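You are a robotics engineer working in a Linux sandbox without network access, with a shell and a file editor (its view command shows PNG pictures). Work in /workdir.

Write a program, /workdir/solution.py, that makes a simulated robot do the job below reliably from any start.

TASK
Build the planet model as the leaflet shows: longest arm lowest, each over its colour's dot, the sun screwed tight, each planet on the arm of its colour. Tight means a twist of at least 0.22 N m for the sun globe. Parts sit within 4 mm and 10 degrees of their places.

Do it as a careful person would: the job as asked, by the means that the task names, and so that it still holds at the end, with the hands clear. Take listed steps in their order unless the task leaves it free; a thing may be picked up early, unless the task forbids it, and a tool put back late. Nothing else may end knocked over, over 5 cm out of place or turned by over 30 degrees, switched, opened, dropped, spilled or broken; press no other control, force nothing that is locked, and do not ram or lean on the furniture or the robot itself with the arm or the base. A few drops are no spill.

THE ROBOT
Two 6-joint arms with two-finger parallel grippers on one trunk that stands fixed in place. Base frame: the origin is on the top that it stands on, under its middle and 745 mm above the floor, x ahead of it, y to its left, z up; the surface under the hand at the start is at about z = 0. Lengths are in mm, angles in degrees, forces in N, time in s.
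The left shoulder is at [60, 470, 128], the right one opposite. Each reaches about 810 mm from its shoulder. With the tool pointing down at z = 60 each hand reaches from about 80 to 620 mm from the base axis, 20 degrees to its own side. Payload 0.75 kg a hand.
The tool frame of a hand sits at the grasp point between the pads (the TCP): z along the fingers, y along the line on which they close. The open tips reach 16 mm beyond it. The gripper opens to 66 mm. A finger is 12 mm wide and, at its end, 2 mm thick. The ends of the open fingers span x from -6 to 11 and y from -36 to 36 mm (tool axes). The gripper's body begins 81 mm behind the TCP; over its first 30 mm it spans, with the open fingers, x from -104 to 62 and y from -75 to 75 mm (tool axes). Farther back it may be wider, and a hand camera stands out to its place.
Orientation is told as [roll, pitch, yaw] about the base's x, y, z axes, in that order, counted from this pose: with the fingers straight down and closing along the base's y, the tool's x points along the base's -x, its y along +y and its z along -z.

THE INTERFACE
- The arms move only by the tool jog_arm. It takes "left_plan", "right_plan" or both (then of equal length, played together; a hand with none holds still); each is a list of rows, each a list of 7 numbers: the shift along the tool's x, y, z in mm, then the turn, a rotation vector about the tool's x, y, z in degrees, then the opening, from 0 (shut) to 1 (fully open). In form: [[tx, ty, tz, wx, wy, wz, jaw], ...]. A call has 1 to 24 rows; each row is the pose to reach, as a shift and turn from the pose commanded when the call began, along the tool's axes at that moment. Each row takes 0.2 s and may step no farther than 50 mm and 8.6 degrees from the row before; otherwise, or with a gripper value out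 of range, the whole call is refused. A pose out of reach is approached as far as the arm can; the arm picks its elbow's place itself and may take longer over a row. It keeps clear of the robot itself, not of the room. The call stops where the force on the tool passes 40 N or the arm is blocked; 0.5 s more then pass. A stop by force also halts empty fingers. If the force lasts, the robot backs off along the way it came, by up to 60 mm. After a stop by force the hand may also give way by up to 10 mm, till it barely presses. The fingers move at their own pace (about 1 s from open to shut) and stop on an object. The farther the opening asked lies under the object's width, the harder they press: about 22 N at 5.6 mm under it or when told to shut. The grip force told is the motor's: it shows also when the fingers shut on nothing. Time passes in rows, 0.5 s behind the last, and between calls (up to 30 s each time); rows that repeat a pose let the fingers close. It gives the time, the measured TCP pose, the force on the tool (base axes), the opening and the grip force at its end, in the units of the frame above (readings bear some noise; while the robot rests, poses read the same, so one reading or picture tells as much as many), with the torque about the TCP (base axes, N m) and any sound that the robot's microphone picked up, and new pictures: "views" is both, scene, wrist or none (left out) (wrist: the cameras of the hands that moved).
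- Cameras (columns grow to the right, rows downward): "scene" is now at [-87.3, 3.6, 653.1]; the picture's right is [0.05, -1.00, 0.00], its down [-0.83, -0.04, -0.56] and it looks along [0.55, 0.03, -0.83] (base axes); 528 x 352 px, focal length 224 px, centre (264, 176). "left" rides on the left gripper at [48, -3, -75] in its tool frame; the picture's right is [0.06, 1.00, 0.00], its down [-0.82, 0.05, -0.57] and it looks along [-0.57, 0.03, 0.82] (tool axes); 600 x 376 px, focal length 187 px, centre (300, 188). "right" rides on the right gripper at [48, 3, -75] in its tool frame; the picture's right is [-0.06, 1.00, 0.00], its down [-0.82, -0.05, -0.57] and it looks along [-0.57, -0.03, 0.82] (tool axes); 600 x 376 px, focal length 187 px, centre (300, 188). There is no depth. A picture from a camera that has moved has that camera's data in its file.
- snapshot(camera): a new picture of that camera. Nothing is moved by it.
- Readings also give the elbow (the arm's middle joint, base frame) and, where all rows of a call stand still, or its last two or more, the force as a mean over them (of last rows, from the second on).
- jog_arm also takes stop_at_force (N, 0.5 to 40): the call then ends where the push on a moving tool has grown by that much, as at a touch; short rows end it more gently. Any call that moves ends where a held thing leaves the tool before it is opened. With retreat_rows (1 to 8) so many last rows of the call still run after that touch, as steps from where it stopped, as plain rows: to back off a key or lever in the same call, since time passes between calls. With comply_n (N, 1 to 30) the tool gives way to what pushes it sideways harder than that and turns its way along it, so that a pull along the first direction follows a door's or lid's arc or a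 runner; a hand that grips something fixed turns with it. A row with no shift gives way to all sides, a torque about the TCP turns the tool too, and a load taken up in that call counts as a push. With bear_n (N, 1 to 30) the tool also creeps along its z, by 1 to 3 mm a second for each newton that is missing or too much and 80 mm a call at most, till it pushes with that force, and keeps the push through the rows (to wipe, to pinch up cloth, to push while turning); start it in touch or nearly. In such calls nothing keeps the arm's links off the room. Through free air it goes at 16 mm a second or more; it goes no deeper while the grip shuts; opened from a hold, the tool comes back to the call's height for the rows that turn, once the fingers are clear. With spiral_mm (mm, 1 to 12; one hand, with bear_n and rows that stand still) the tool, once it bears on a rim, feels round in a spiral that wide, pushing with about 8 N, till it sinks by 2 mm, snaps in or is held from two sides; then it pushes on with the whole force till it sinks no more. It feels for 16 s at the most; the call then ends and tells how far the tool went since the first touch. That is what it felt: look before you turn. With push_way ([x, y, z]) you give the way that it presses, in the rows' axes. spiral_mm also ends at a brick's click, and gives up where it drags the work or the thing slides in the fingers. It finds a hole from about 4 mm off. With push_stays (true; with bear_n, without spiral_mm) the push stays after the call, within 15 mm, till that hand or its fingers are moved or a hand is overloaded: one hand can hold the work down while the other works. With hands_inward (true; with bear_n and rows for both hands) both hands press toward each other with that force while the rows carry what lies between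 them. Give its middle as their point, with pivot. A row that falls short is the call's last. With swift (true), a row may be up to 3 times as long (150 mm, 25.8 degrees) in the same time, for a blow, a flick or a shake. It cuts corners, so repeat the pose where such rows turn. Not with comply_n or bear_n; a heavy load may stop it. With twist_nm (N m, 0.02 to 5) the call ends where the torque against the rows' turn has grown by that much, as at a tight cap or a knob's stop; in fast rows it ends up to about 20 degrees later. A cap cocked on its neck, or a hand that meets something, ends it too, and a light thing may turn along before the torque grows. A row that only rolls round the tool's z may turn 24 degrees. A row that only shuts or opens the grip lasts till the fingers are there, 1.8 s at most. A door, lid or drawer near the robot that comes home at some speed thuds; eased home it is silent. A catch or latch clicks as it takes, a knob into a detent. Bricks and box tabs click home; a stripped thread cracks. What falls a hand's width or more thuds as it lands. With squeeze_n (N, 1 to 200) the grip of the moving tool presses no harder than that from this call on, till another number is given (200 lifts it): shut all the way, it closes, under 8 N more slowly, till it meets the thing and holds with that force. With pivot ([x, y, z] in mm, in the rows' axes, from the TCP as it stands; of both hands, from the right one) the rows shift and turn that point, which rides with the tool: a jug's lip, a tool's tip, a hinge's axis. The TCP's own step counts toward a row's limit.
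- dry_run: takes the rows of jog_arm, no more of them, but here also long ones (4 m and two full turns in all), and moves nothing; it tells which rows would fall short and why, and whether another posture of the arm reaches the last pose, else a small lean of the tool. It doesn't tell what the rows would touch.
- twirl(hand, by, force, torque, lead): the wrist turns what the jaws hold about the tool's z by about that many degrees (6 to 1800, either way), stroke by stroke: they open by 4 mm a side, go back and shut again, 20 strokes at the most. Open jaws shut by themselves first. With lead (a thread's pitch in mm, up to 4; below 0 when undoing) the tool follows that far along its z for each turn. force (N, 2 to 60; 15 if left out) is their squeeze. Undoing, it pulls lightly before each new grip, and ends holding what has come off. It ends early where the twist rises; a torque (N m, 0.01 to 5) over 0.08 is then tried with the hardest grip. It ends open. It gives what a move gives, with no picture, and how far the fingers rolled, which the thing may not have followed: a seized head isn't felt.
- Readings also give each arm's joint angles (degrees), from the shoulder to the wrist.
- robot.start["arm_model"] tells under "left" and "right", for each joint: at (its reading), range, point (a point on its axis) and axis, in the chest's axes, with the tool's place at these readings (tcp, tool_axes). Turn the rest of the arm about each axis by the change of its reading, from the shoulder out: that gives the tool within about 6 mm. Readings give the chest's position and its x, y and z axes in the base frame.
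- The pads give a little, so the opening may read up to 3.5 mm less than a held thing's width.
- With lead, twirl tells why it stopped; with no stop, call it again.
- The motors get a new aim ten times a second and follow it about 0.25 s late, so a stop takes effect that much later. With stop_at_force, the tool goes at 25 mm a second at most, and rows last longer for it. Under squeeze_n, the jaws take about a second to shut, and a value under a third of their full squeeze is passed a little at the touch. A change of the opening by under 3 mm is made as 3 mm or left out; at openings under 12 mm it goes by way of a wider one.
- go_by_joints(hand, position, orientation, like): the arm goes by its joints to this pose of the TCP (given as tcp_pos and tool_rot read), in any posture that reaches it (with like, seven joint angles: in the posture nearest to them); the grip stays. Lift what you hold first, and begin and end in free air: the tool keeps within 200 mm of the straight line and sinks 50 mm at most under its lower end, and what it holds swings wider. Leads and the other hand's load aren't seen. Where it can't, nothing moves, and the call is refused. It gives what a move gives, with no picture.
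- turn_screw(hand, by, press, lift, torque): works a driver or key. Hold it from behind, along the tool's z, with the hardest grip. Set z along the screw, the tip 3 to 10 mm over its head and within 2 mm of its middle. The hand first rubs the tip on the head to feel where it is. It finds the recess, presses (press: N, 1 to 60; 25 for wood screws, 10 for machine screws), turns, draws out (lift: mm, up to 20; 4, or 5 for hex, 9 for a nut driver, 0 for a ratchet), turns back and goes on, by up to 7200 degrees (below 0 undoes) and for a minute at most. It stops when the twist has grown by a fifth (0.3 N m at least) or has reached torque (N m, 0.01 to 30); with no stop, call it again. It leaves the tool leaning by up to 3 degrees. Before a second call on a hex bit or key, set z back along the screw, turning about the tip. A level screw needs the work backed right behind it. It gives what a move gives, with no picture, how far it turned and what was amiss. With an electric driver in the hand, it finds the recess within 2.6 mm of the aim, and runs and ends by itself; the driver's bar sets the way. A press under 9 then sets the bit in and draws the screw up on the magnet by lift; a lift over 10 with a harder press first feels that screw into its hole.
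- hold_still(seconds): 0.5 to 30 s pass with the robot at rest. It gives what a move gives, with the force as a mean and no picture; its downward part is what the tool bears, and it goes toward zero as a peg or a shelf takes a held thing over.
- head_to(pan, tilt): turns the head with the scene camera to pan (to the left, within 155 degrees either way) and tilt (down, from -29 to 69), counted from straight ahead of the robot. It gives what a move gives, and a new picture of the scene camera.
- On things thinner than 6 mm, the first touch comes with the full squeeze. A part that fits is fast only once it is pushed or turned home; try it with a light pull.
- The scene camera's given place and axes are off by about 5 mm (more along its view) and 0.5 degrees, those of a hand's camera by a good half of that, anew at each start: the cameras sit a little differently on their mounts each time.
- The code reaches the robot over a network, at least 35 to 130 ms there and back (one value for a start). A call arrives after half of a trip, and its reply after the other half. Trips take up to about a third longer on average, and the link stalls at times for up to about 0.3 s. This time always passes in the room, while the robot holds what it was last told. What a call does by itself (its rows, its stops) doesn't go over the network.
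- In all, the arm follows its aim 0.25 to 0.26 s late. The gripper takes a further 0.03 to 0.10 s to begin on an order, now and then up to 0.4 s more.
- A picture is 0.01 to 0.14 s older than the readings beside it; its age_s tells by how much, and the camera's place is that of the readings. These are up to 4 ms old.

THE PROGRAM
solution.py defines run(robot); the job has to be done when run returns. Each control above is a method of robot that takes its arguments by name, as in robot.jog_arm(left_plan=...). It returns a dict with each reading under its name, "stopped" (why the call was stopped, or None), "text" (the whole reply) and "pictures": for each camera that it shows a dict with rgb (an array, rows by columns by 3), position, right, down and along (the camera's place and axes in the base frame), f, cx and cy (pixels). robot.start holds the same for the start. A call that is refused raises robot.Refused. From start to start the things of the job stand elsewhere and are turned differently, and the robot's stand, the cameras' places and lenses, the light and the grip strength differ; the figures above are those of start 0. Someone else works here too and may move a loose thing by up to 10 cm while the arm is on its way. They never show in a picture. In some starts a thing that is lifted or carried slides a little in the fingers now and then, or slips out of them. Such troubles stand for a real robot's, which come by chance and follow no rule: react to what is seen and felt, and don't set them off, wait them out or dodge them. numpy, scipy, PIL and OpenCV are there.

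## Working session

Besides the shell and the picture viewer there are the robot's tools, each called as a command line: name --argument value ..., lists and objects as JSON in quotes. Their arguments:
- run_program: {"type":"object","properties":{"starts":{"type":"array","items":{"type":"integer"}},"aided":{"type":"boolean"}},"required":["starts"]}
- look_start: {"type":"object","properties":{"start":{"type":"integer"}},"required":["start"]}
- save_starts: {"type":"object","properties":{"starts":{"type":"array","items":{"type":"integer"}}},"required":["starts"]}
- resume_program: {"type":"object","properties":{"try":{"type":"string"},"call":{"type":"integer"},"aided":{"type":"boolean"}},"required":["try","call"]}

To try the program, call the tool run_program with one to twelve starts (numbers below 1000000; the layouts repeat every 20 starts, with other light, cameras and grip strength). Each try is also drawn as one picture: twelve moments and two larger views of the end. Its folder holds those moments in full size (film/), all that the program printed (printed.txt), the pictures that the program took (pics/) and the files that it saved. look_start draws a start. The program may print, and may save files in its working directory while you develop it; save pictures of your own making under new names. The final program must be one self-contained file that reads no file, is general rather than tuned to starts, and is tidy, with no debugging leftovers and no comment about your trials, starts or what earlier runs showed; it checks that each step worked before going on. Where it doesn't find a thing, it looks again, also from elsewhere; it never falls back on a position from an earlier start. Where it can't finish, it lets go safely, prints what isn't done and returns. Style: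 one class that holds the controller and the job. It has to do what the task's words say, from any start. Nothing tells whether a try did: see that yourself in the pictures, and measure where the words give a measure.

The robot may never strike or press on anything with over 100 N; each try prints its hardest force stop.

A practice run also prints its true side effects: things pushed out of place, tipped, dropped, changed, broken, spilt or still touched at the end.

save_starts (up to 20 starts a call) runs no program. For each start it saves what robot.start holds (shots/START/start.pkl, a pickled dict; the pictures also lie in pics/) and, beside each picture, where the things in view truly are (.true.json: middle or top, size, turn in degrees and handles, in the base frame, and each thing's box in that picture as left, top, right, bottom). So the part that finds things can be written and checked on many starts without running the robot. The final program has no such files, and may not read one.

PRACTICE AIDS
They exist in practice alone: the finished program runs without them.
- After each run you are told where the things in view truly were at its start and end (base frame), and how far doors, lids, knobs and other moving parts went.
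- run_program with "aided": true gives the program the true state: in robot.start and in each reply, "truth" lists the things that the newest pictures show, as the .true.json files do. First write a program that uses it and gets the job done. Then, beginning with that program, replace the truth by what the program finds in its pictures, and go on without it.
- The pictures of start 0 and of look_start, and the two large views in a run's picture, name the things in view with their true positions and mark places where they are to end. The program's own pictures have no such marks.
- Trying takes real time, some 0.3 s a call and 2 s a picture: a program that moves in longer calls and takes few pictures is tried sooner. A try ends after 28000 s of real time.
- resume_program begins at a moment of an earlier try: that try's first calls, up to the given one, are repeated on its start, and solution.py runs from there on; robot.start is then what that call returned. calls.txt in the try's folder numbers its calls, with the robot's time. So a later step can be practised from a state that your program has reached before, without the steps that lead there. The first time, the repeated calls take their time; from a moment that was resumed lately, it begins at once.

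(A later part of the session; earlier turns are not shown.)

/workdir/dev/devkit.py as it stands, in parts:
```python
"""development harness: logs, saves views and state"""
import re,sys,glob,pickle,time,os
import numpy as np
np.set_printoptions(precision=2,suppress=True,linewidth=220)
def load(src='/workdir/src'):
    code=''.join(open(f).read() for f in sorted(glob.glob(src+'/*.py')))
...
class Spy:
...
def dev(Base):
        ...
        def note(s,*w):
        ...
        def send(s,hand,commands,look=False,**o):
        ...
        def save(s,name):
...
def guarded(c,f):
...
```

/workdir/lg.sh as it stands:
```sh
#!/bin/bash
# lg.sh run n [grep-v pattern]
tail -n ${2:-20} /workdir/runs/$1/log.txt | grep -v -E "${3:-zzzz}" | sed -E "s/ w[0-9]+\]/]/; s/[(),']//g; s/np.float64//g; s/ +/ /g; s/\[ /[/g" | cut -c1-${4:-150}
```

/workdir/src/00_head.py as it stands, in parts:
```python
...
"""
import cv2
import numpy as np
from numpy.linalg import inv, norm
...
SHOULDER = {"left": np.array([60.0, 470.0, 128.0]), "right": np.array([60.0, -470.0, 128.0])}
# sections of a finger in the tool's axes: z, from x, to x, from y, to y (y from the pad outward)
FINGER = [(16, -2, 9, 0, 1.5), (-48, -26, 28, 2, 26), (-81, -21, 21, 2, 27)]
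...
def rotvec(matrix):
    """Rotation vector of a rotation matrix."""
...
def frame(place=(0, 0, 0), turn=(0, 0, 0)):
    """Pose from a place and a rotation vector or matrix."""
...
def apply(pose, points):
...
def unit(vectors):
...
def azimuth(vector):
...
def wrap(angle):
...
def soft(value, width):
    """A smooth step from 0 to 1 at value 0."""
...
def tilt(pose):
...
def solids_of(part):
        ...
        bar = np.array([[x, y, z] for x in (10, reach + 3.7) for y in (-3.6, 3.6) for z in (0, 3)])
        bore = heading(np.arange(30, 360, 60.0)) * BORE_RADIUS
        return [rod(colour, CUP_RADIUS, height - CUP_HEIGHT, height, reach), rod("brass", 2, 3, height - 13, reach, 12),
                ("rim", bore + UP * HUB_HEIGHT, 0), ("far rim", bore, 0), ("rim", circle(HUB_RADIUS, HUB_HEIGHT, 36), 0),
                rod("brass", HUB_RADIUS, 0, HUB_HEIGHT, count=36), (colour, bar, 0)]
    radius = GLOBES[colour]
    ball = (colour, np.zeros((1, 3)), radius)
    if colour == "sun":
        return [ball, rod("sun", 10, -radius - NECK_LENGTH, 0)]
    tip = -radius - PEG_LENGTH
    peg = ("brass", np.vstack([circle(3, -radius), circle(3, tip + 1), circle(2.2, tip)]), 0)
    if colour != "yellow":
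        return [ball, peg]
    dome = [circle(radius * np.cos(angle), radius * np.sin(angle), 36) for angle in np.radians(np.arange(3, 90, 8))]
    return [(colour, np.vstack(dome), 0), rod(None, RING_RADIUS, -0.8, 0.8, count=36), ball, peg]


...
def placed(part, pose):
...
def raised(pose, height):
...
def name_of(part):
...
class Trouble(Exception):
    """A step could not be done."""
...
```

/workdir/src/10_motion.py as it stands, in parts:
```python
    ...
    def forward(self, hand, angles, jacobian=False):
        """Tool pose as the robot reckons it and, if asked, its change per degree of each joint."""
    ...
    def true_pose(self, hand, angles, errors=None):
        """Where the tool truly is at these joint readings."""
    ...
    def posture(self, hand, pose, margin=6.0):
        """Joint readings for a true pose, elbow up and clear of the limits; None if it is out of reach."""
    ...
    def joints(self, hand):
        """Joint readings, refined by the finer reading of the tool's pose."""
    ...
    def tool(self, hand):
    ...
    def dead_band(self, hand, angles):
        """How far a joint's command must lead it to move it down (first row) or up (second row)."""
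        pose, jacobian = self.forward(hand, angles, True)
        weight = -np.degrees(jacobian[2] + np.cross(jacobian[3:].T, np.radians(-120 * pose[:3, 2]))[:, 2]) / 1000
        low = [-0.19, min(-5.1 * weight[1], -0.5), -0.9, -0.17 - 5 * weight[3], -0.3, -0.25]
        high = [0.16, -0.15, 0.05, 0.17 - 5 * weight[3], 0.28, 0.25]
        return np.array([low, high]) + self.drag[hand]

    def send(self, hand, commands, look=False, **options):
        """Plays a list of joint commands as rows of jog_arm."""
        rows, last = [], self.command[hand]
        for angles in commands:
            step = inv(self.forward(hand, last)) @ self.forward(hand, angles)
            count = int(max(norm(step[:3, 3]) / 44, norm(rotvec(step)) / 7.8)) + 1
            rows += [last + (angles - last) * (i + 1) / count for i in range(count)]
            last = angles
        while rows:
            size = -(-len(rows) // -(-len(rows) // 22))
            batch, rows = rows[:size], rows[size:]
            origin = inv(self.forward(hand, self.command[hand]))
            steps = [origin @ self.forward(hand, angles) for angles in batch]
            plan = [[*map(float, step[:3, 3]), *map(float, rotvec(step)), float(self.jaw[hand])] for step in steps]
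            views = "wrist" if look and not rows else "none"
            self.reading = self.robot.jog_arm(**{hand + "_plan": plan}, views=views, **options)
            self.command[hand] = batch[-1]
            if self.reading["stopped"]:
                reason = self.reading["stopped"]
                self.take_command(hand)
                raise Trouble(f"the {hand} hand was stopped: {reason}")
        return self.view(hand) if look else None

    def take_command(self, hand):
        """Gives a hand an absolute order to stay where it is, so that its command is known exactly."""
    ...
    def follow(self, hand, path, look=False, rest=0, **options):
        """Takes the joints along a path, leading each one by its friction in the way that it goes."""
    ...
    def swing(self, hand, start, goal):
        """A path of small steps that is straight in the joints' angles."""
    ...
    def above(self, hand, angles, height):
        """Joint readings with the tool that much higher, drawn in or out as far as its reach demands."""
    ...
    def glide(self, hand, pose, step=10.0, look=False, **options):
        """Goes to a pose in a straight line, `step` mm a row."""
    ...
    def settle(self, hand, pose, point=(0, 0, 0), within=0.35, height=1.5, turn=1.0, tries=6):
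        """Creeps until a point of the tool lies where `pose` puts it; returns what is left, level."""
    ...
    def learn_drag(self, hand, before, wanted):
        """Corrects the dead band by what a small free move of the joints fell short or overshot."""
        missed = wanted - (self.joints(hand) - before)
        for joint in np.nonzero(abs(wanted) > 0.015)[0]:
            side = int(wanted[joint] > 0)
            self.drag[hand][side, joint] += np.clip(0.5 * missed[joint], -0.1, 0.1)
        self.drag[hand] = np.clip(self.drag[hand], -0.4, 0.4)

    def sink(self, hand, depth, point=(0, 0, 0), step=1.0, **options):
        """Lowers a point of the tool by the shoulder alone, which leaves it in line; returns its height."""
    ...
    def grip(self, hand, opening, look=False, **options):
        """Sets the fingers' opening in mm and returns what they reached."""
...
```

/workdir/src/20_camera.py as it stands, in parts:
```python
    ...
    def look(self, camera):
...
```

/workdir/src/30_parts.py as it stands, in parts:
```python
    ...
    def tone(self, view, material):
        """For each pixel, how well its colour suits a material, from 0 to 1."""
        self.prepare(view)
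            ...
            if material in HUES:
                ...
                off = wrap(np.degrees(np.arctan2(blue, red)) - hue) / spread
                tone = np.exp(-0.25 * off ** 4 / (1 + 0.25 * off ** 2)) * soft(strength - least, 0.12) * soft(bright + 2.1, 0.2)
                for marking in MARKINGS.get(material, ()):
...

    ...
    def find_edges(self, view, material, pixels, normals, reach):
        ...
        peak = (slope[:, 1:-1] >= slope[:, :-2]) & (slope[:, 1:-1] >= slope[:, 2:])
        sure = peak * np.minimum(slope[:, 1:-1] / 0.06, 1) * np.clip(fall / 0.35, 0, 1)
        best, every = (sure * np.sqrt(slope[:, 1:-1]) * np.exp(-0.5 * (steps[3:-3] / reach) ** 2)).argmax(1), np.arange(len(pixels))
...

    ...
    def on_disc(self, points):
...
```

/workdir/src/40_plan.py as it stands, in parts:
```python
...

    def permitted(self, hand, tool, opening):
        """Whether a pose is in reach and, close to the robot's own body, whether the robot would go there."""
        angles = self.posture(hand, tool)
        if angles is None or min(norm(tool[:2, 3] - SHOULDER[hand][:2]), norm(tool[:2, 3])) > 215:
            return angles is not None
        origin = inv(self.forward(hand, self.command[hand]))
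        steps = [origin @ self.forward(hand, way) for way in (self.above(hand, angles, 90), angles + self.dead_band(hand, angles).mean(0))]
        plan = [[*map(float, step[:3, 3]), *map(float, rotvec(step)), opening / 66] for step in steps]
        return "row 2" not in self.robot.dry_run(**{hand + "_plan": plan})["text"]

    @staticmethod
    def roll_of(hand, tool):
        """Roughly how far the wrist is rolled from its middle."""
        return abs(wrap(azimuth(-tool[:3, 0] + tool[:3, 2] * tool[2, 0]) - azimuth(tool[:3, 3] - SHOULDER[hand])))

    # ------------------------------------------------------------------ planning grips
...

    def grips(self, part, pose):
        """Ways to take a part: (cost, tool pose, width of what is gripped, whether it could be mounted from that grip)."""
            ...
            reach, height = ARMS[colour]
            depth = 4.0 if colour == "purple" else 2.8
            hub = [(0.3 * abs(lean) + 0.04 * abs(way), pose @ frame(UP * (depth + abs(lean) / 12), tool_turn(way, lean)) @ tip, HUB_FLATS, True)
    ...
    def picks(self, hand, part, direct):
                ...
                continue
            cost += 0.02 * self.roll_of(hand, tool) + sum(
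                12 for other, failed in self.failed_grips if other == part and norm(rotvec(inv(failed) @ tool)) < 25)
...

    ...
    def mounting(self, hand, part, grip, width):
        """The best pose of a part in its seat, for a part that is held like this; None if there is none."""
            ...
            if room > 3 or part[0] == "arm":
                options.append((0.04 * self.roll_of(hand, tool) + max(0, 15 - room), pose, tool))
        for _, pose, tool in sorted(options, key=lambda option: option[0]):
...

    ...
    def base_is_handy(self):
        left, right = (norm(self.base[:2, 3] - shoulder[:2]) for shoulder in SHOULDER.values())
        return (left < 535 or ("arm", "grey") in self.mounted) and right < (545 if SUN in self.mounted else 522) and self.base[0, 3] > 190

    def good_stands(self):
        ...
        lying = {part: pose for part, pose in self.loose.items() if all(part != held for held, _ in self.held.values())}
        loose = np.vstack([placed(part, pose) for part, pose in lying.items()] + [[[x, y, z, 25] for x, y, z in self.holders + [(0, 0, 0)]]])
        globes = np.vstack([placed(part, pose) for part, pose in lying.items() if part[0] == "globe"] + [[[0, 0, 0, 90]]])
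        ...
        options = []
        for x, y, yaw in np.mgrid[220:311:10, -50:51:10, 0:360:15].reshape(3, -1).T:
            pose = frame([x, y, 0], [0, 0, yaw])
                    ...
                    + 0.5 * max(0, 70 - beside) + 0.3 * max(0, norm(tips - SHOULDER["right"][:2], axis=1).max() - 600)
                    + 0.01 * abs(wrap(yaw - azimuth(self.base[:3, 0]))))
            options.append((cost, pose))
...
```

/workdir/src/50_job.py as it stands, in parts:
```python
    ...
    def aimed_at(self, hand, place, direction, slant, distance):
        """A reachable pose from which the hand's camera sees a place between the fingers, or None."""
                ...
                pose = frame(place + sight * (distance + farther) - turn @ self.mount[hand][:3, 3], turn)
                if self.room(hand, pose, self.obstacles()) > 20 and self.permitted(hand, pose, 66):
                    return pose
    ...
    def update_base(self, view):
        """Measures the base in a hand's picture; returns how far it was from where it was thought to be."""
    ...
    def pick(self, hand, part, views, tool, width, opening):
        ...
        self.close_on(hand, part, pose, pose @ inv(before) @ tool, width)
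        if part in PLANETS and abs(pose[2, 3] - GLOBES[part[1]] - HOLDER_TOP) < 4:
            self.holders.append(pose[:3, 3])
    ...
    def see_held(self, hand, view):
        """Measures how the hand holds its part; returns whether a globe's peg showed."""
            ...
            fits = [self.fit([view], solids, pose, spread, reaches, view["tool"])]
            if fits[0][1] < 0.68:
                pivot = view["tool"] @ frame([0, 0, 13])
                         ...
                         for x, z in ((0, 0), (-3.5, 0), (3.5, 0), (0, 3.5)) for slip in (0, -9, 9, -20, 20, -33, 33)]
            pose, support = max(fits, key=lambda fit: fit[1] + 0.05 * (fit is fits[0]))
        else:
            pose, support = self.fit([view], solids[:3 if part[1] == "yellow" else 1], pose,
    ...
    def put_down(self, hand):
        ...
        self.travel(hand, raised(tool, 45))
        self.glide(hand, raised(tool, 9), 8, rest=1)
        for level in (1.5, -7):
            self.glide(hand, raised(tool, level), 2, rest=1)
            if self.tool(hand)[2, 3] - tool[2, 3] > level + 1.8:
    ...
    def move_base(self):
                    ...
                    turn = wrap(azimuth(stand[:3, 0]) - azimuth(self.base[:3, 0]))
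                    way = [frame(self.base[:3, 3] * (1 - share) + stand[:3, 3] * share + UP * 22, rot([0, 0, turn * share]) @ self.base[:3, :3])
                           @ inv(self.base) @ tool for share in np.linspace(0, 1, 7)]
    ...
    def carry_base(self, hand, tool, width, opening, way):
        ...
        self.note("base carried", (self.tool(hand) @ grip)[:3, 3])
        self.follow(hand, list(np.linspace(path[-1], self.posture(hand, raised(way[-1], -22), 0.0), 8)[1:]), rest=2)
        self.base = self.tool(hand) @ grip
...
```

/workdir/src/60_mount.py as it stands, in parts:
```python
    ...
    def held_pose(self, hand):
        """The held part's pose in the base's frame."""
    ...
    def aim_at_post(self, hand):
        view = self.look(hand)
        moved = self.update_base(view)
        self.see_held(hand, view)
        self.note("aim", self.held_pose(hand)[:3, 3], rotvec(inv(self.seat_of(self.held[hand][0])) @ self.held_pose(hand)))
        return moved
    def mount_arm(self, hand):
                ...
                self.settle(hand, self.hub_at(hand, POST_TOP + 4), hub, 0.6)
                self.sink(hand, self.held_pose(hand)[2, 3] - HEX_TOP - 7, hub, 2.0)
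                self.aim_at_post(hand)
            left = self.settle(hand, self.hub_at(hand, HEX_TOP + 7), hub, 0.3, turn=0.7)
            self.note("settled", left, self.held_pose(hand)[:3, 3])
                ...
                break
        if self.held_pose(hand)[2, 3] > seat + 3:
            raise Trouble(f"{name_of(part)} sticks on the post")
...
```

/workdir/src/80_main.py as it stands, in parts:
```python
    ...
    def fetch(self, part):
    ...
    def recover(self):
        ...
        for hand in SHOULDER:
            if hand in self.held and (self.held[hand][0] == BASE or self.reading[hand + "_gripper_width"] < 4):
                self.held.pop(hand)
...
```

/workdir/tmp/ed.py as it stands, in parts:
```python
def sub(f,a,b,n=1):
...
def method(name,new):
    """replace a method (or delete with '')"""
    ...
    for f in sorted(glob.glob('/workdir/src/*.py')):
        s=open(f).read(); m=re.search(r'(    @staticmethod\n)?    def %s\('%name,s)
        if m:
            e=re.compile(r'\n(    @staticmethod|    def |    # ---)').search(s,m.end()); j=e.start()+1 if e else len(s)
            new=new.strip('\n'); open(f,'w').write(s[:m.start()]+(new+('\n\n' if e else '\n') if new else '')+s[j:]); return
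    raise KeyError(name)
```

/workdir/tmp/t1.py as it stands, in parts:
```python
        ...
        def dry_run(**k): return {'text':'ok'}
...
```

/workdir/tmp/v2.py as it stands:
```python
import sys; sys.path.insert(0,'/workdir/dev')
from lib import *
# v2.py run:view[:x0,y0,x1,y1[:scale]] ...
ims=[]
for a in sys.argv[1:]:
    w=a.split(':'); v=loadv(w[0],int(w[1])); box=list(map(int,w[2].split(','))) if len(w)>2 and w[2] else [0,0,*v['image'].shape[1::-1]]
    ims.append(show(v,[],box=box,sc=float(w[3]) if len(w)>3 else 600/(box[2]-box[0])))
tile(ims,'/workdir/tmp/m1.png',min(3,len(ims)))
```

View /workdir/tmp/m1.png

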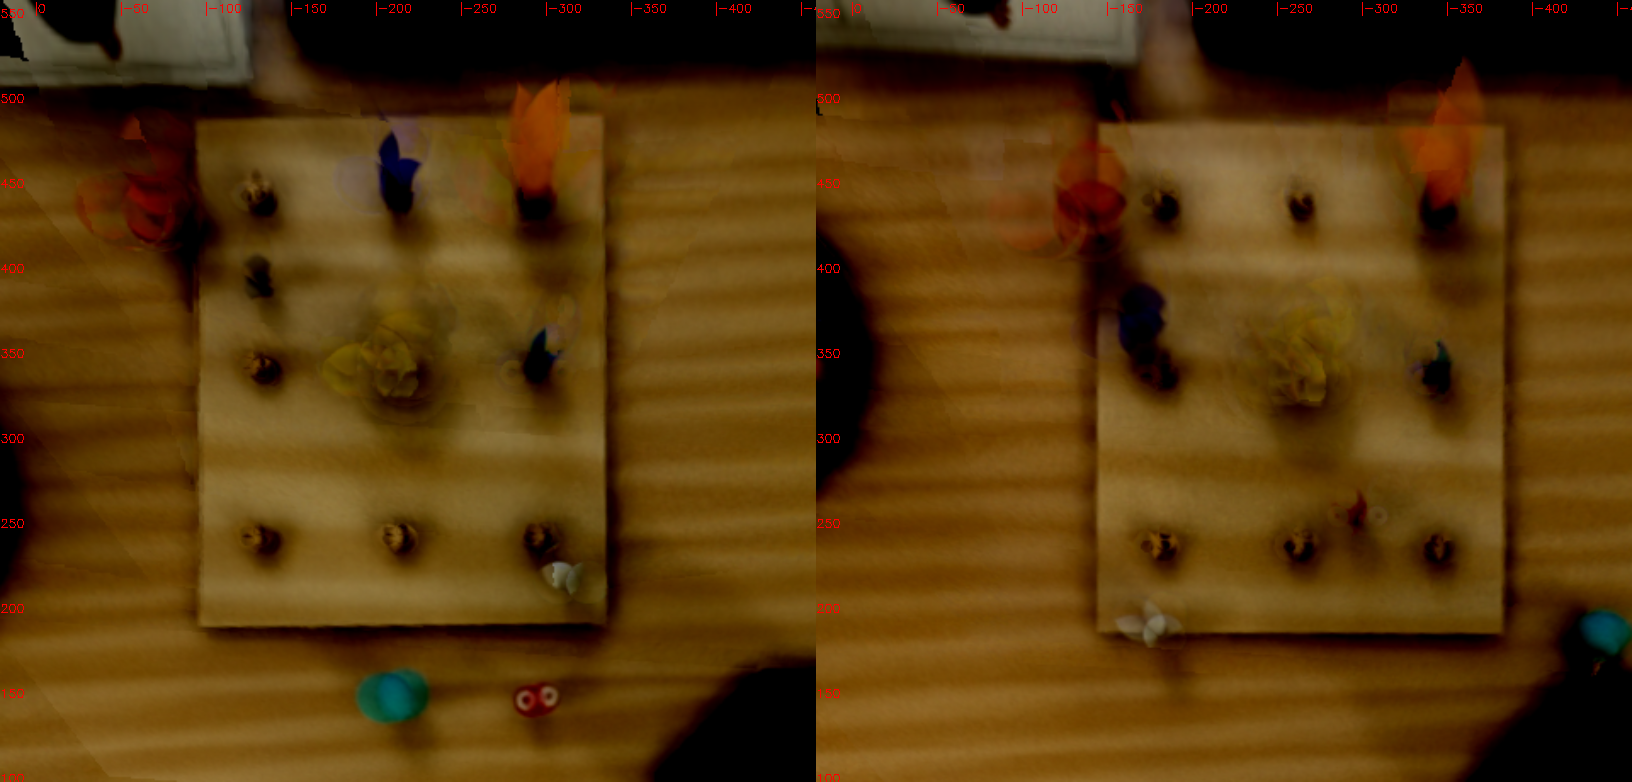

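```bash
cd /workdir && python3 - <<'E'
import sys; sys.path.insert(0,'/workdir/tmp')
from ed import *
sub('00','import cv2\n','import re\n\nimport cv2\n')
sub(10,'''        low = [-0.19, min(-5.1 * weight[1], -0.5), -0.9, -0.17 - 5 * weight[3], -0.3, -0.25]
        high = [0.16, -0.15, 0.05, 0.17 - 5 * weight[3], 0.28, 0.25]''','''        low = [-0.19, min(-5.7 * weight[1], -0.5), -0.9, -0.12 - 5 * weight[3], -0.22, -0.2]
        high = [0.16, 0.35 - 1.35 * weight[1], 0.15, 0.14 - 5 * weight[3], 0.22, 0.18]''')
sub(10,'''            if self.reading["stopped"]:
                reason = self.reading["stopped"]
''','''            reason = self.reading["stopped"] or ("out of reach" in self.reading["text"] and "out of reach")
            if reason:
''')
sub(10,"np.clip(0.5 * missed[joint], -0.1, 0.1)","np.clip(0.25 * missed[joint], -0.06, 0.06)")
sub(10,"np.clip(self.drag[hand], -0.4, 0.4)","np.clip(self.drag[hand], -0.3, 0.3)")
method('travel','''
    def exit_from(self, hand, angles, level):
        """Waypoints from a pose up to a level and out of the robot's own way, where the hand can turn freely."""
        pose = self.true_pose(hand, angles)
        way = [angles, self.above(hand, angles, level - pose[2, 3]) if level > pose[2, 3] + 5 else angles]
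        pose = self.true_pose(hand, way[-1])
        outward = (pose[:3, 3] - SHOULDER[hand]) * [1, 1, 0]
        outside = self.posture(hand, frame(unit(outward) * (NEAR_BODY - norm(outward))) @ pose, 2.0) if norm(outward) < NEAR_BODY else None
        return way if outside is None else way + [outside]

    def travel(self, hand, pose, look=False):
        """Goes to a pose through free air, rising on the way as far as the things in the room demand."""
        goal, now = self.posture(hand, pose, 2.0), self.joints(hand)
        if goal is None:
            raise Trouble(f"the {hand} hand can't reach {np.round(pose[:3, 3])}")
        obstacles, best = self.obstacles(), (-np.inf, None)
        for level in (0, 130, 160, 190, 220, 250, 290):
            way = self.exit_from(hand, now, level) + self.exit_from(hand, goal, level)[::-1]
            legs = [self.swing(hand, start, end) for start, end in zip(way, way[1:])]
            room = min(self.room(hand, self.true_pose(hand, angles), obstacles) for angles in way[1:2] + sum(legs[1:-1], []))
            if room > best[0] + 2:
                best = (room, sum(legs, []))
            if room > 18:
                break
        path = [now]
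        for angles in best[1]:
            path += [angles] if abs(angles - path[-1]).max() > 1e-6 else []
        ending = [goal + (path[max(len(path) - 2, 0)] - goal) * share for share in (0.4, 0.1, 0)]
        return self.follow(hand, path[1:-1] + ending, look, rest=1)
''')
sub('00','''# sections of a finger''','''# within this distance of a shoulder or the mast, the hand may meet the robot's own body
NEAR_BODY = 215.0
# sections of a finger''')
method('permitted','''
    def permitted(self, hand, tool, opening):
        """Whether a pose is in reach and, close to the robot's own body, whether the robot would go there."""
        angles = self.posture(hand, tool)
        if angles is None or min(norm(tool[:2, 3] - SHOULDER[hand][:2]), norm(tool[:2, 3])) > NEAR_BODY:
            return angles is not None
        start, end = self.exit_from(hand, self.command[hand], 250), self.exit_from(hand, angles, 190)
        lead = self.dead_band(hand, angles)
        way = start[1:] + list(np.linspace(start[-1], end[-1], 6)[1:]) + [end[1], angles + lead[0], angles + lead[1]]
        origin = inv(self.forward(hand, self.command[hand]))
        steps = [origin @ self.forward(hand, each) for each in way]
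        plan = [[*map(float, step[:3, 3]), *map(float, rotvec(step)), opening / 66] for step in steps]
        short = re.search(r"fall short: row ([^(]*)", self.robot.dry_run(**{hand + "_plan": plan})["text"])
        return short is None or max(map(int, re.findall(r"\\d+", short[1]))) < len(plan) - 2
''')
sub(40,"[[[x, y, z, 25] for x, y, z in self.holders + [(0, 0, 0)]]])","[[[x, y, z, 45] for x, y, z in stands + [(0, 0, 0)]]])")
sub(40,"        loose = np.vstack([placed(part, pose) for part, pose in lying","        stands = self.holders + [pose[:3, 3] for part, pose in lying.items() if self.in_holder(part, pose)]\n        loose = np.vstack([placed(part, pose) for part, pose in lying")
sub(40,"np.mgrid[220:311:10, -50:51:10, 0:360:15]","np.mgrid[200:311:10, -50:51:5, 0:360:15]")
sub(40,"+ 0.01 * abs(wrap(yaw","+ 0.3 * max(0, 230 - x) + 0.01 * abs(wrap(yaw")
sub(40,'''    def grips(self, part, pose):''','''    @staticmethod
    def in_holder(part, pose):
        return part[0] == "globe" and abs(pose[2, 3] - GLOBES[part[1]] - HOLDER_TOP) < 3.5 and tilt(pose) < 20

    def grips(self, part, pose):''')
sub(50,"if part in PLANETS and abs(pose[2, 3] - GLOBES[part[1]] - HOLDER_TOP) < 4:","if self.in_holder(part, pose) and not self.on_disc(pose[:3, 3]):")
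sub(40,"            cost += 0.02 * self.roll_of(hand, tool) + sum(","            cost += 0.02 * self.roll_of(hand, tool) + self.strain(hand, tool) + sum(")
sub(40,'''    @staticmethod
    def roll_of(''','''    @staticmethod
    def strain(hand, tool):
        """A cost for poses at which the arm is nearly straight, where it is least exact."""
        return 0.2 * max(0.0, norm(tool[:3, 3] - 200 * tool[:3, 2] - SHOULDER[hand]) - 530)

    @staticmethod
    def roll_of(''')
sub(40,"options.append((0.04 * self.roll_of(hand, tool) + max(0, 15 - room), pose, tool))","options.append((0.04 * self.roll_of(hand, tool) + self.strain(hand, tool) + max(0, 15 - room), pose, tool))")
sub(40,'depth = 4.0 if colour == "purple" else 2.8','depth = 5.0 if colour == "purple" else 2.8')
sub(40,"right < (545 if SUN in self.mounted else 522) and self.base[0, 3] > 190","right < (545 if SUN in self.mounted else 524) and self.base[0, 3] > 185")
sub(50,"share + UP * 22,","share + UP * 30,"); sub(50,"raised(way[-1], -22)","raised(way[-1], -30)")
sub(50,'''            if fits[0][1] < 0.68:''','''            if fits[0][1] < 0.6:''')
sub(50,"            pose, support = max(fits, key=lambda fit: fit[1] + 0.05 * (fit is fits[0]))\n","""            pose, support = max(fits, key=lambda fit: max(fit[1] + 0.15, 0.65) if fit is fits[0] else fit[1])
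""")
sub(30,"* soft(bright + 2.1, 0.2)","* soft(bright + (2.5 if material == \"brass\" else 2.1), 0.2)")
sub(30,"        sure = peak * np.minimum(slope[:, 1:-1] / 0.06, 1)","        faint = np.clip(np.nan_to_num(colour[..., 2]).mean(1, keepdims=True) / 3, 0.025, 0.06)\n        sure = peak * np.minimum(slope[:, 1:-1] / faint, 1)")
sub(60,"if self.held_pose(hand)[2, 3] > seat + 3:","if self.held_pose(hand)[2, 3] > seat + (7 if seat < DISC_TOP + 1 else 3):")
sub(60,"self.sink(hand, self.held_pose(hand)[2, 3] - HEX_TOP - 7, hub, 2.0)\n                self.aim_at_post(hand)\n            left","self.sink(hand, self.held_pose(hand)[2, 3] - HEX_TOP - 10, hub, 2.0)\n                self.aim_at_post(hand)\n            left")
sub(60,'''        moved = self.update_base(view)
        self.see_held(hand, view)
''','''        moved, before = self.update_base(view), self.held[hand][1]
        self.see_held(hand, view)
        if self.held_pose(hand)[2, 3] < POST_TOP and norm(rotvec(inv(before) @ self.held[hand][1])) > 9:
            raise Trouble(f"{name_of(self.held[hand][0])} has turned in the fingers")
''')
sub(80,'''            if hand in self.held and (self.held[hand][0] == BASE or''','''            if hand in self.held and self.held[hand][0] == BASE:
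                self.sink(hand, (self.tool(hand) @ self.held[hand][1])[2, 3], step=3.0)
                self.base = self.tool(hand) @ self.held[hand][1]
            if hand in self.held and (self.held[hand][0] == BASE or''')
sub(80,'''8, rest=1)
            if hand in self.held:''','''8, rest=1)
                self.take_command(hand)
            if hand in self.held:''')
E
python3 tmp/v1.py 020_start15 119 44 45 46 2>&1 | cut -c1-150 | head -4; ls runs/020_start15/state_1[012]*; grep -c . runs/020_start0/log.txt; grep STATE runs/020_start0/log.txt | tail -1;  grep STATE runs/020_start15/log.txt | tail -1; grep STATE runs/020_start6/log.txt | tail -1
```

```text
held ('arm', 'teal') [-1.17 -0.02 19.1 ] [-0.   -0.01 -1.  ] -149.74679181059128 0.9263157894736842 23.5
held ('arm', 'teal') [-1.13 -0.04 19.15] [-0.01 -0.01 -1.  ] -150.12511050121176 0.5714285714285714 23.5
held ('arm', 'teal') [-0.96 -0.04 18.76] [-0.01 -0.01 -1.  ] -150.09425333866423 0.5291005291005291 23.5
44 rim 53 0.02 0.42
runs/020_start15/state_101.pkl
runs/020_start15/state_119.pkl
275
[c456 v112 t810 w1051] STATE 456
[c442 v111 t820 w1050] STATE 442
[c662 v128 t959 w1278] STATE 662
```

```bash
cd /workdir && cat > solution.py <<'E'
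import sys; sys.path.insert(0,'/workdir/dev')
import devkit; ns,_=devkit.load(); globals().update(ns)
def side(c):
    p=c.aimed_at('left',c.base[:3,3]+UP*120,-70,62,230)
    c.travel('left',p,look=True)
def run(robot):
    c=devkit.dev(PlanetModelBuilder)(robot); h='right'
    def job():
        c.drag={k:np.zeros((2,6)) for k in SHOULDER}
        c.fetch(SUN); c.save('sun')
        seat=c.mounting(h,SUN,c.held[h][1],48); yaw=azimuth((inv(c.base)@seat)[:3,0]); D=GLOBES['sun']+NECK_LENGTH
        at=lambda z:c.base@frame(UP*(z+D),[0,0,yaw])@inv(c.held[h][1])
        def aim():
            v=c.look(h); c.update_base(v); c.see_held(h,v); c.note('neck',apply(c.held_pose(h),[0,0,-D]),tilt(c.held_pose(h)))
        c.travel(h,at(POST_TOP+16)); aim()
        neck=apply(c.held[h][1],[0,0,-D])
        c.glide(h,at(POST_TOP+5),4); c.note('settled',c.settle(h,at(POST_TOP+5),neck,0.35,turn=.7,tries=9)); aim()
        b=c.base; side(c); c.save('hover')
        for d in (5,4,4,4):
            c.sink(h,d,neck,1.5); aim(); c.note(c.reading[h+'_force'],c.command[h]-c.joints(h)); c.look('left'); c.save('down')
    devkit.guarded(c,job)
E
```

```text
(no output)
```

resume_program --try "020_start0" --call 456 --aided true

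```text
start 0: the program ran to its end; ended at 849 s after 17 calls; force stops 0; side effects: planet sun is still touched; picture: runs/022_start0/film.png
truly, at the start (base frame, mm): planet model base middle [354.0, 97.0, 60.0], turned -38.0 degrees; purple planet arm middle [302.0, 352.0, 55.0], turned 1.0 degrees; neptune globe middle [364.0, -173.0, 27.0], turned 107.0 degrees; teal planet arm middle [292.0, 468.0, 50.0], turned 1.0 degrees; uranus globe middle [183.0, -440.0, 10.0], turned -36.0 degrees; yellow planet arm middle [286.0, 294.0, 44.0], turned 1.0 degrees; saturn globe middle [340.0, -265.0, 33.0], turned 180.0 degrees; orange planet arm middle [277.0, 410.0, 39.0], turned 1.0 degrees; jupiter globe middle [422.0, -147.0, 34.0], turned 142.0 degrees; red planet arm middle [443.0, 412.0, 33.0], turned -179.0 degrees; mars globe middle [255.0, -298.0, 23.0], turned -67.0 degrees; blue planet arm middle [451.0, 296.0, 28.0], turned -179.0 degrees; earth globe middle [340.0, -345.0, 27.0], turned 180.0 degrees; white planet arm middle [455.0, 470.0, 22.0], turned -179.0 degrees; venus globe middle [191.0, -185.0, 25.0], turned 175.0 degrees; grey planet arm middle [463.0, 354.0, 17.0], turned -179.0 degrees
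truly, at the end (base frame, mm): planet model base middle [234.0, 0.0, 60.0], turned -74.0 degrees; purple planet arm middle [255.0, -72.0, 65.0], turned -73.0 degrees; neptune globe middle [364.0, -173.0, 27.0], turned 107.0 degrees; teal planet arm middle [215.0, 64.0, 71.0], turned 106.0 degrees; uranus globe middle [183.0, -440.0, 10.0], turned -36.0 degrees; yellow planet arm middle [274.0, 42.0, 76.0], turned 46.0 degrees; saturn globe middle [340.0, -265.0, 33.0], turned 180.0 degrees; orange planet arm middle [199.0, -37.0, 81.0], turned -134.0 degrees; jupiter globe middle [422.0, -147.0, 34.0], turned 142.0 degrees; red planet arm middle [275.0, -10.0, 87.0], turned -14.0 degrees; mars globe middle [255.0, -298.0, 23.0], turned -67.0 degrees; blue planet arm middle [198.0, 9.0, 92.0], turned 166.0 degrees; earth globe middle [340.0, -345.0, 27.0], turned 180.0 degrees; white planet arm middle [242.0, -28.0, 98.0], turned -73.0 degrees; venus globe middle [191.0, -185.0, 25.0], turned 175.0 degrees; grey planet arm middle [227.0, 23.0, 102.0], turned 106.0 degrees
resumed (np.float64(0.10000000000002274), '/workdir/runs/020_start0/state_456.pkl')
```

```bash
cd /workdir && ./lg.sh 022_start0 30; tail -5 runs/022_start0/tb.txt; ls runs/022_start0/v
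```

```text
[c462 v114 t831] peg sun [0. 0. 1.] 0.0 22.66
[c462 v114 t831] located globe sun 0.87 0.76 [439.31 -346.66 46.46] 0.0
[c464 v115 t834] pick globe sun [439.31 -346.66 46.46] [439.26 -346.68 46.89] [439.29 -346.67 46.7 ] 0.77 0.0
[c467 v115 t839] at grip [-0.41 0.03 0.46]
[c468 v115 t840] gripped globe sun 46.2 47.6 22.2
[c471 v116 t844] held globe sun [-0.36 -0.1 7.1 ] [-0. 0. -1.] -164.98 0.48 46.2
[c471 v116 t844] STATE sun
[c473 v117 t849] base 0.7 [236.52 0.85 -0.56] -74.42 0.06
[c473 v117 t849] held globe sun [-0.3 -0.15 6.82] [-0. 0. -1.] -164.98 0.24 46.2
[c473 v117 t849] END Trouble"the sun isnt in the fingers"
    v=c.look(h); c.update_base(v); c.see_held(h,v); c.note('neck',apply(c.held_pose(h),[0,0,-D]),tilt(c.held_pose(h)))
                                   ~~~~~~~~~~^^^^^
  File "built", line 1411, in see_held
Trouble: the sun isn't in the fingers

113.pkl
114.pkl
115.pkl
116.pkl
117.pkl
```

```bash
cd /workdir && python3 tmp/v2.py 022_start0:115:170,60,430,320 022_start0:116:170,60,430,320 022_start0:117:170,60,430,320
```

```text
(no output)
```

View /workdir/tmp/m1.png

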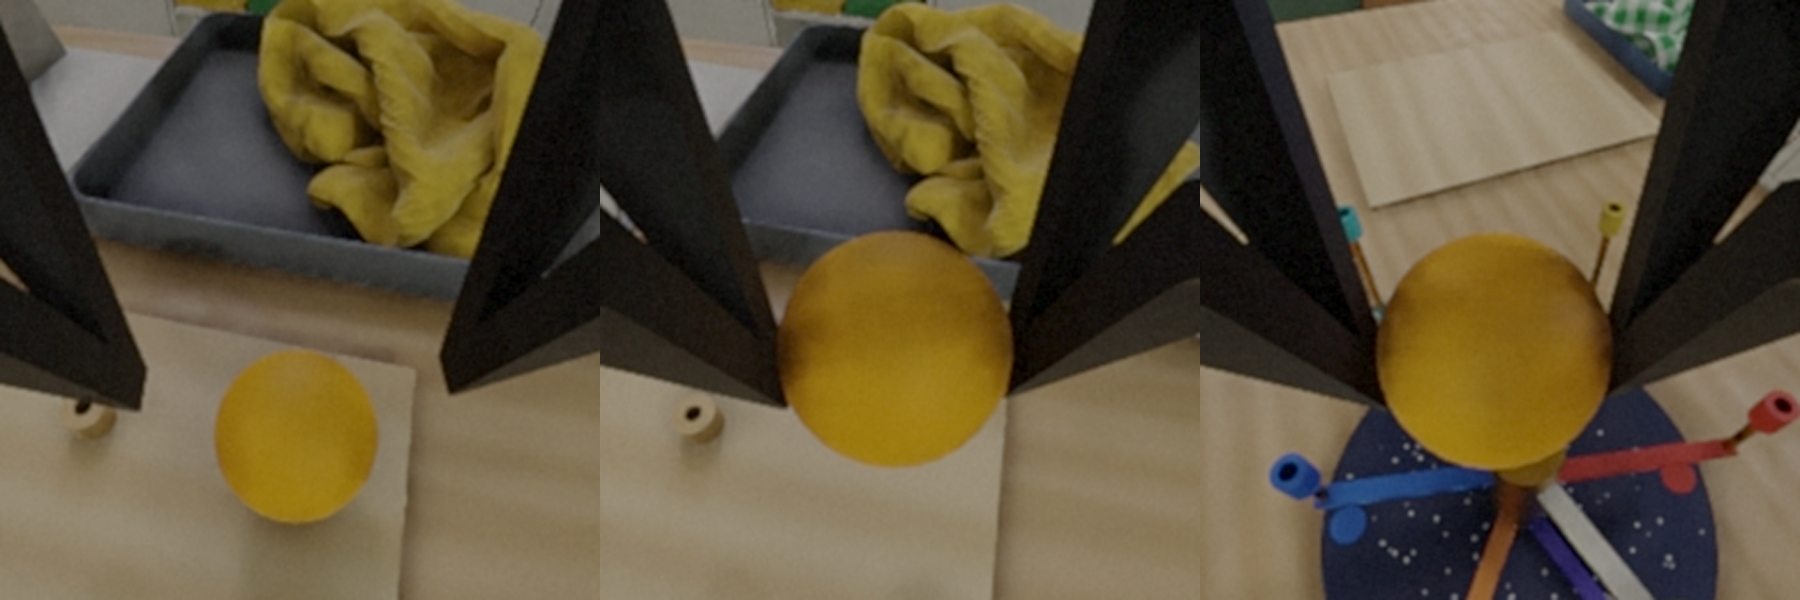

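```bash
cd /workdir && python3 - <<'E'
import sys; sys.path.insert(0,'/workdir/tmp')
from ed import *
sub('00','''        return [ball, rod("sun", 10, -radius - NECK_LENGTH, 0)]''','''        return [("brass", *ball[1:]), rod("brass", 10, -radius - NECK_LENGTH, 0)]''')
E
python3 tmp/v1.py 022_start0 sun 116 117 2>&1 | cut -c1-150 | head -4; sed -i 's/^        c.fetch(SUN); c.save(.sun.)/        if not c.held: c.fetch(SUN); c.save("sun")/' solution.py
```

```text
held ('globe', 'sun') [-0.33 -0.09  6.96] [-0.  0. -1.] -164.97566722012078 0.8544303797468354 46.2
held ('globe', 'sun') [-0.32 -0.08  6.87] [-0.  0. -1.] -164.9756691785312 0.7911392405063291 46.2
116 brass 135 -0.0 0.24
117 brass 125 0.01 0.26
```

resume_program --try "020_start0" --call 456 --aided true

```text
start 0: the program ran to its end; ended at 870 s after 41 calls; force stops 0; side effects: planet sun is still touched; picture: runs/023_start0/film.png
truly, at the start (base frame, mm): planet model base middle [354.0, 97.0, 60.0], turned -38.0 degrees; purple planet arm middle [302.0, 352.0, 55.0], turned 1.0 degrees; neptune globe middle [364.0, -173.0, 27.0], turned 107.0 degrees; teal planet arm middle [292.0, 468.0, 50.0], turned 1.0 degrees; uranus globe middle [183.0, -440.0, 10.0], turned -36.0 degrees; yellow planet arm middle [286.0, 294.0, 44.0], turned 1.0 degrees; saturn globe middle [340.0, -265.0, 33.0], turned 180.0 degrees; orange planet arm middle [277.0, 410.0, 39.0], turned 1.0 degrees; jupiter globe middle [422.0, -147.0, 34.0], turned 142.0 degrees; red planet arm middle [443.0, 412.0, 33.0], turned -179.0 degrees; mars globe middle [255.0, -298.0, 23.0], turned -67.0 degrees; blue planet arm middle [451.0, 296.0, 28.0], turned -179.0 degrees; earth globe middle [340.0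, -345.0, 27.0], turned 180.0 degrees; white planet arm middle [455.0, 470.0, 22.0], turned -179.0 degrees; venus globe middle [191.0, -185.0, 25.0], turned 175.0 degrees; grey planet arm middle [463.0, 354.0, 17.0], turned -179.0 degrees
truly, at the end (base frame, mm): planet model base middle [234.0, 0.0, 60.0], turned -74.0 degrees; purple planet arm middle [255.0, -72.0, 65.0], turned -73.0 degrees; neptune globe middle [364.0, -173.0, 27.0], turned 107.0 degrees; teal planet arm middle [215.0, 64.0, 71.0], turned 106.0 degrees; uranus globe middle [183.0, -440.0, 10.0], turned -36.0 degrees; yellow planet arm middle [274.0, 42.0, 76.0], turned 46.0 degrees; saturn globe middle [340.0, -265.0, 33.0], turned 180.0 degrees; orange planet arm middle [199.0, -37.0, 81.0], turned -134.0 degrees; jupiter globe middle [422.0, -147.0, 34.0], turned 142.0 degrees; red planet arm middle [275.0, -10.0, 87.0], turned -14.0 degrees; mars globe middle [255.0, -298.0, 23.0], turned -67.0 degrees; blue planet arm middle [198.0, 9.0, 92.0], turned 166.0 degrees; earth globe middle [340.0, -345.0, 27.0], turned 180.0 degrees; white planet arm middle [242.0, -28.0, 98.0], turned -73.0 degrees; venus globe middle [191.0, -185.0, 25.0], turned 175.0 degrees; grey planet arm middle [227.0, 23.0, 102.0], turned 106.0 degrees
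resumed (np.float64(0.10000000000002274), '/workdir/runs/020_start0/state_456.pkl')
```

```bash
cd /workdir && ./lg.sh 023_start0 34 'held|base|located|peg'; ls runs/023_start0/v | tr '\n' ' '; python3 tmp/v2.py 023_start0:119:240,90,360,210 023_start0:123:240,90,360,210 023_start0:127:240,90,360,210
```

```text
[c464 v115 t834] pick globe sun [439.24 -346.85 46.74] [439.44 -346.5 47.22] [439.42 -346.58 46.99] 0.93 0.0
[c471 v115 t843] at grip [-0.19 -0.54 0.35]
[c472 v115 t844] gripped globe sun 46.2 47.6 21.7
[c475 v116 t848] STATE sun
[c477 v117 t852] neck [-3.81 -9.73 136.03] 0.05
[c483 v117 t859] settled 0.18
[c484 v118 t859] neck [0.19 0.1 123.86] 0.37
[c485 v119 t864] STATE hover
[c487 v120 t865] neck [-0.25 -0.31 119.41] 0.37
[c487 v120 t865] [-0.7 -1.7 3.3] [-0.06 -0.17 -0.42 0.07 0.02 -0.1 ]
[c488 v121 t865] STATE down
[c490 v122 t867] neck [-0.19 -0.01 115.64] 0.6
[c490 v122 t867] [-2.9 -6.6 0.5] [0. -0.36 -0.33 -0.03 0.02 -0.04]
[c491 v123 t867] STATE down
[c493 v124 t868] neck [-0.42 0.09 112.09] 0.91
[c493 v124 t868] [0.3 1.2 4.9] [-0.02 -0.18 -0.42 -0.03 0.13 -0.06]
[c494 v125 t868] STATE down
[c496 v126 t870] neck [-0.4 -0.26 112.02] 1.03
[c496 v126 t870] [-5.7 -14.0 -0.1] [0.03 0.04 -0.28 -0.12 -0.01 -0.03]
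[c497 v127 t870] STATE down
113.pkl 114.pkl 115.pkl 116.pkl 117.pkl 118.pkl 119.pkl 120.pkl 121.pkl 122.pkl 123.pkl 124.pkl 125.pkl 126.pkl 127.pkl 
```

View /workdir/tmp/m1.png

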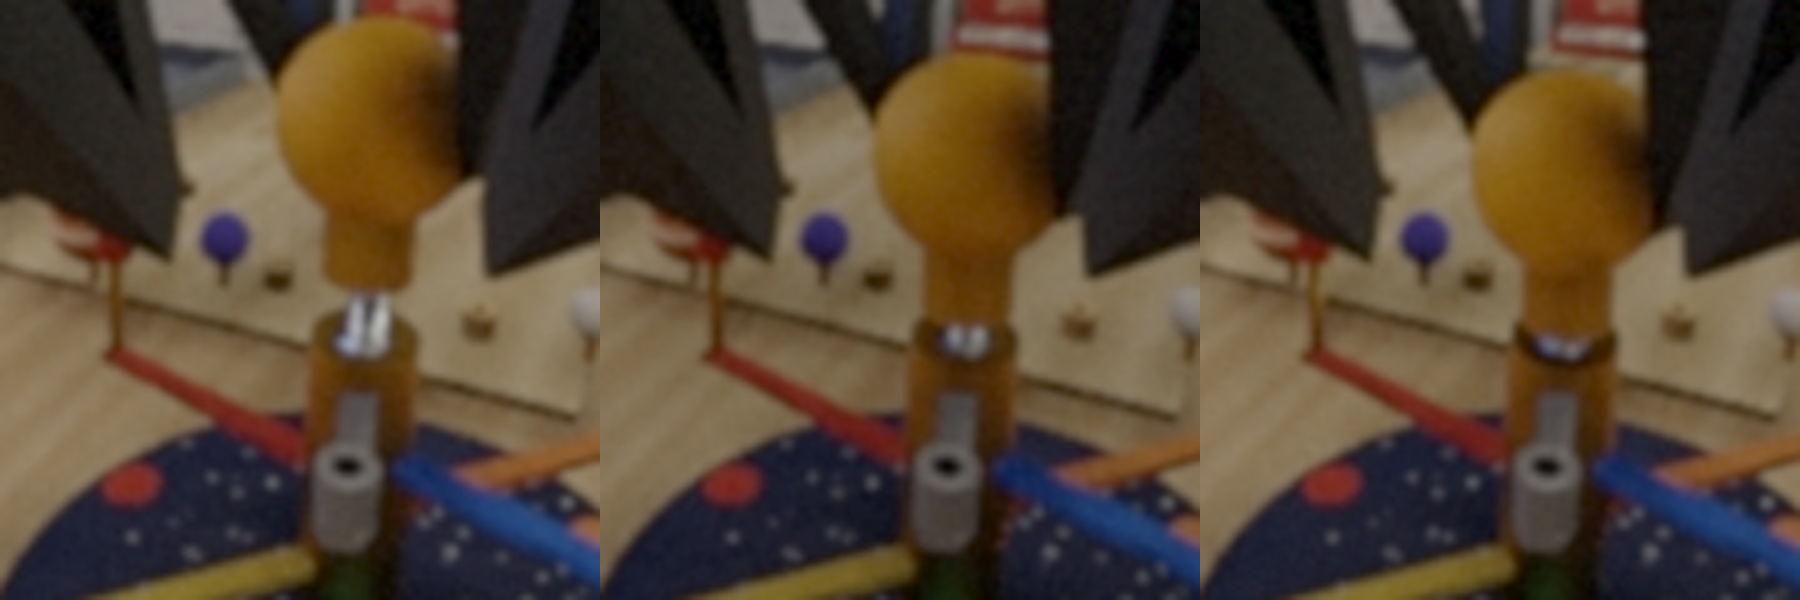

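```bash
cd /workdir && python3 - <<'E'
s=open('solution.py').read()
i=s.index("        b=c.base; side(c)")
s=s[:i]+'''        side(c)
        for d in (8,8):
            c.sink(h,d,neck,1.5); aim()
        def roll(a,n):
            q=c.command[h].copy(); sg=np.sign(c.forward(h,q,True)[1][3:,5]@c.forward(h,q)[:3,2])
            c.send(h,[q+np.eye(6)[5]*sg*a*(i+1)/n for i in range(n)])
            c.note('roll',a,c.joints(h)[5],'lag',sg*(c.command[h]-c.joints(h))[5],'tq',c.reading[h+'_ft_torque'],'neck',apply(c.held_pose(h),[0,0,-D]),c.reading[h+'_force'])
        for k in range(7):
            if k: c.grip(h,0)
            roll(140-c.joints(h)[5]*np.sign(c.forward(h,c.command[h],True)[1][3:,5]@c.tool(h)[:3,2]) if k==0 else 140,20)
            if k: roll(140,20)
            c.grip(h,60); aim(); c.look('left')
            if c.reading[h+'_ft_torque'][2]>.3: break
            roll(-280,38)
            c.note('open',c.tool(h)[:3,3]); aim()
    devkit.guarded(c,job)
'''
open('solution.py','w').write(s)
E
```

```text
(no output)
```

resume_program --try "020_start0" --call 456 --aided true

```text
start 0: the program ran to its end; ended at 986 s after 84 calls; force stops 0; side effects: none; picture: runs/024_start0/film.png
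truly, at the start (base frame, mm): planet model base middle [354.0, 97.0, 60.0], turned -38.0 degrees; purple planet arm middle [302.0, 352.0, 55.0], turned 1.0 degrees; neptune globe middle [364.0, -173.0, 27.0], turned 107.0 degrees; teal planet arm middle [292.0, 468.0, 50.0], turned 1.0 degrees; uranus globe middle [183.0, -440.0, 10.0], turned -36.0 degrees; yellow planet arm middle [286.0, 294.0, 44.0], turned 1.0 degrees; saturn globe middle [340.0, -265.0, 33.0], turned 180.0 degrees; orange planet arm middle [277.0, 410.0, 39.0], turned 1.0 degrees; jupiter globe middle [422.0, -147.0, 34.0], turned 142.0 degrees; red planet arm middle [443.0, 412.0, 33.0], turned -179.0 degrees; mars globe middle [255.0, -298.0, 23.0], turned -67.0 degrees; blue planet arm middle [451.0, 296.0, 28.0], turned -179.0 degrees; earth globe middle [340.0, -345.0, 27.0], turned 180.0 degrees; white planet arm middle [455.0, 470.0, 22.0], turned -179.0 degrees; venus globe middle [191.0, -185.0, 25.0], turned 175.0 degrees; grey planet arm middle [463.0, 354.0, 17.0], turned -179.0 degrees
truly, at the end (base frame, mm): planet model base middle [240.0, -11.0, 60.0], turned -82.0 degrees; purple planet arm middle [251.0, -85.0, 65.0], turned -82.0 degrees; neptune globe middle [364.0, -173.0, 27.0], turned 107.0 degrees; teal planet arm middle [231.0, 56.0, 71.0], turned 98.0 degrees; uranus globe middle [183.0, -440.0, 10.0], turned -36.0 degrees; yellow planet arm middle [287.0, 25.0, 76.0], turned 37.0 degrees; saturn globe middle [340.0, -265.0, 33.0], turned 180.0 degrees; orange planet arm middle [200.0, -42.0, 82.0], turned -142.0 degrees; jupiter globe middle [422.0, -147.0, 34.0], turned 142.0 degrees; red planet arm middle [280.0, -27.0, 87.0], turned -22.0 degrees; mars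 globe middle [255.0, -298.0, 23.0], turned -67.0 degrees; blue planet arm middle [207.0, 3.0, 92.0], turned 157.0 degrees; earth globe middle [340.0, -345.0, 27.0], turned 180.0 degrees; white planet arm middle [244.0, -40.0, 98.0], turned -82.0 degrees; venus globe middle [191.0, -185.0, 25.0], turned 175.0 degrees; grey planet arm middle [237.0, 12.0, 103.0], turned 97.0 degrees
resumed (np.float64(0.10000000000002274), '/workdir/runs/020_start0/state_456.pkl')
```

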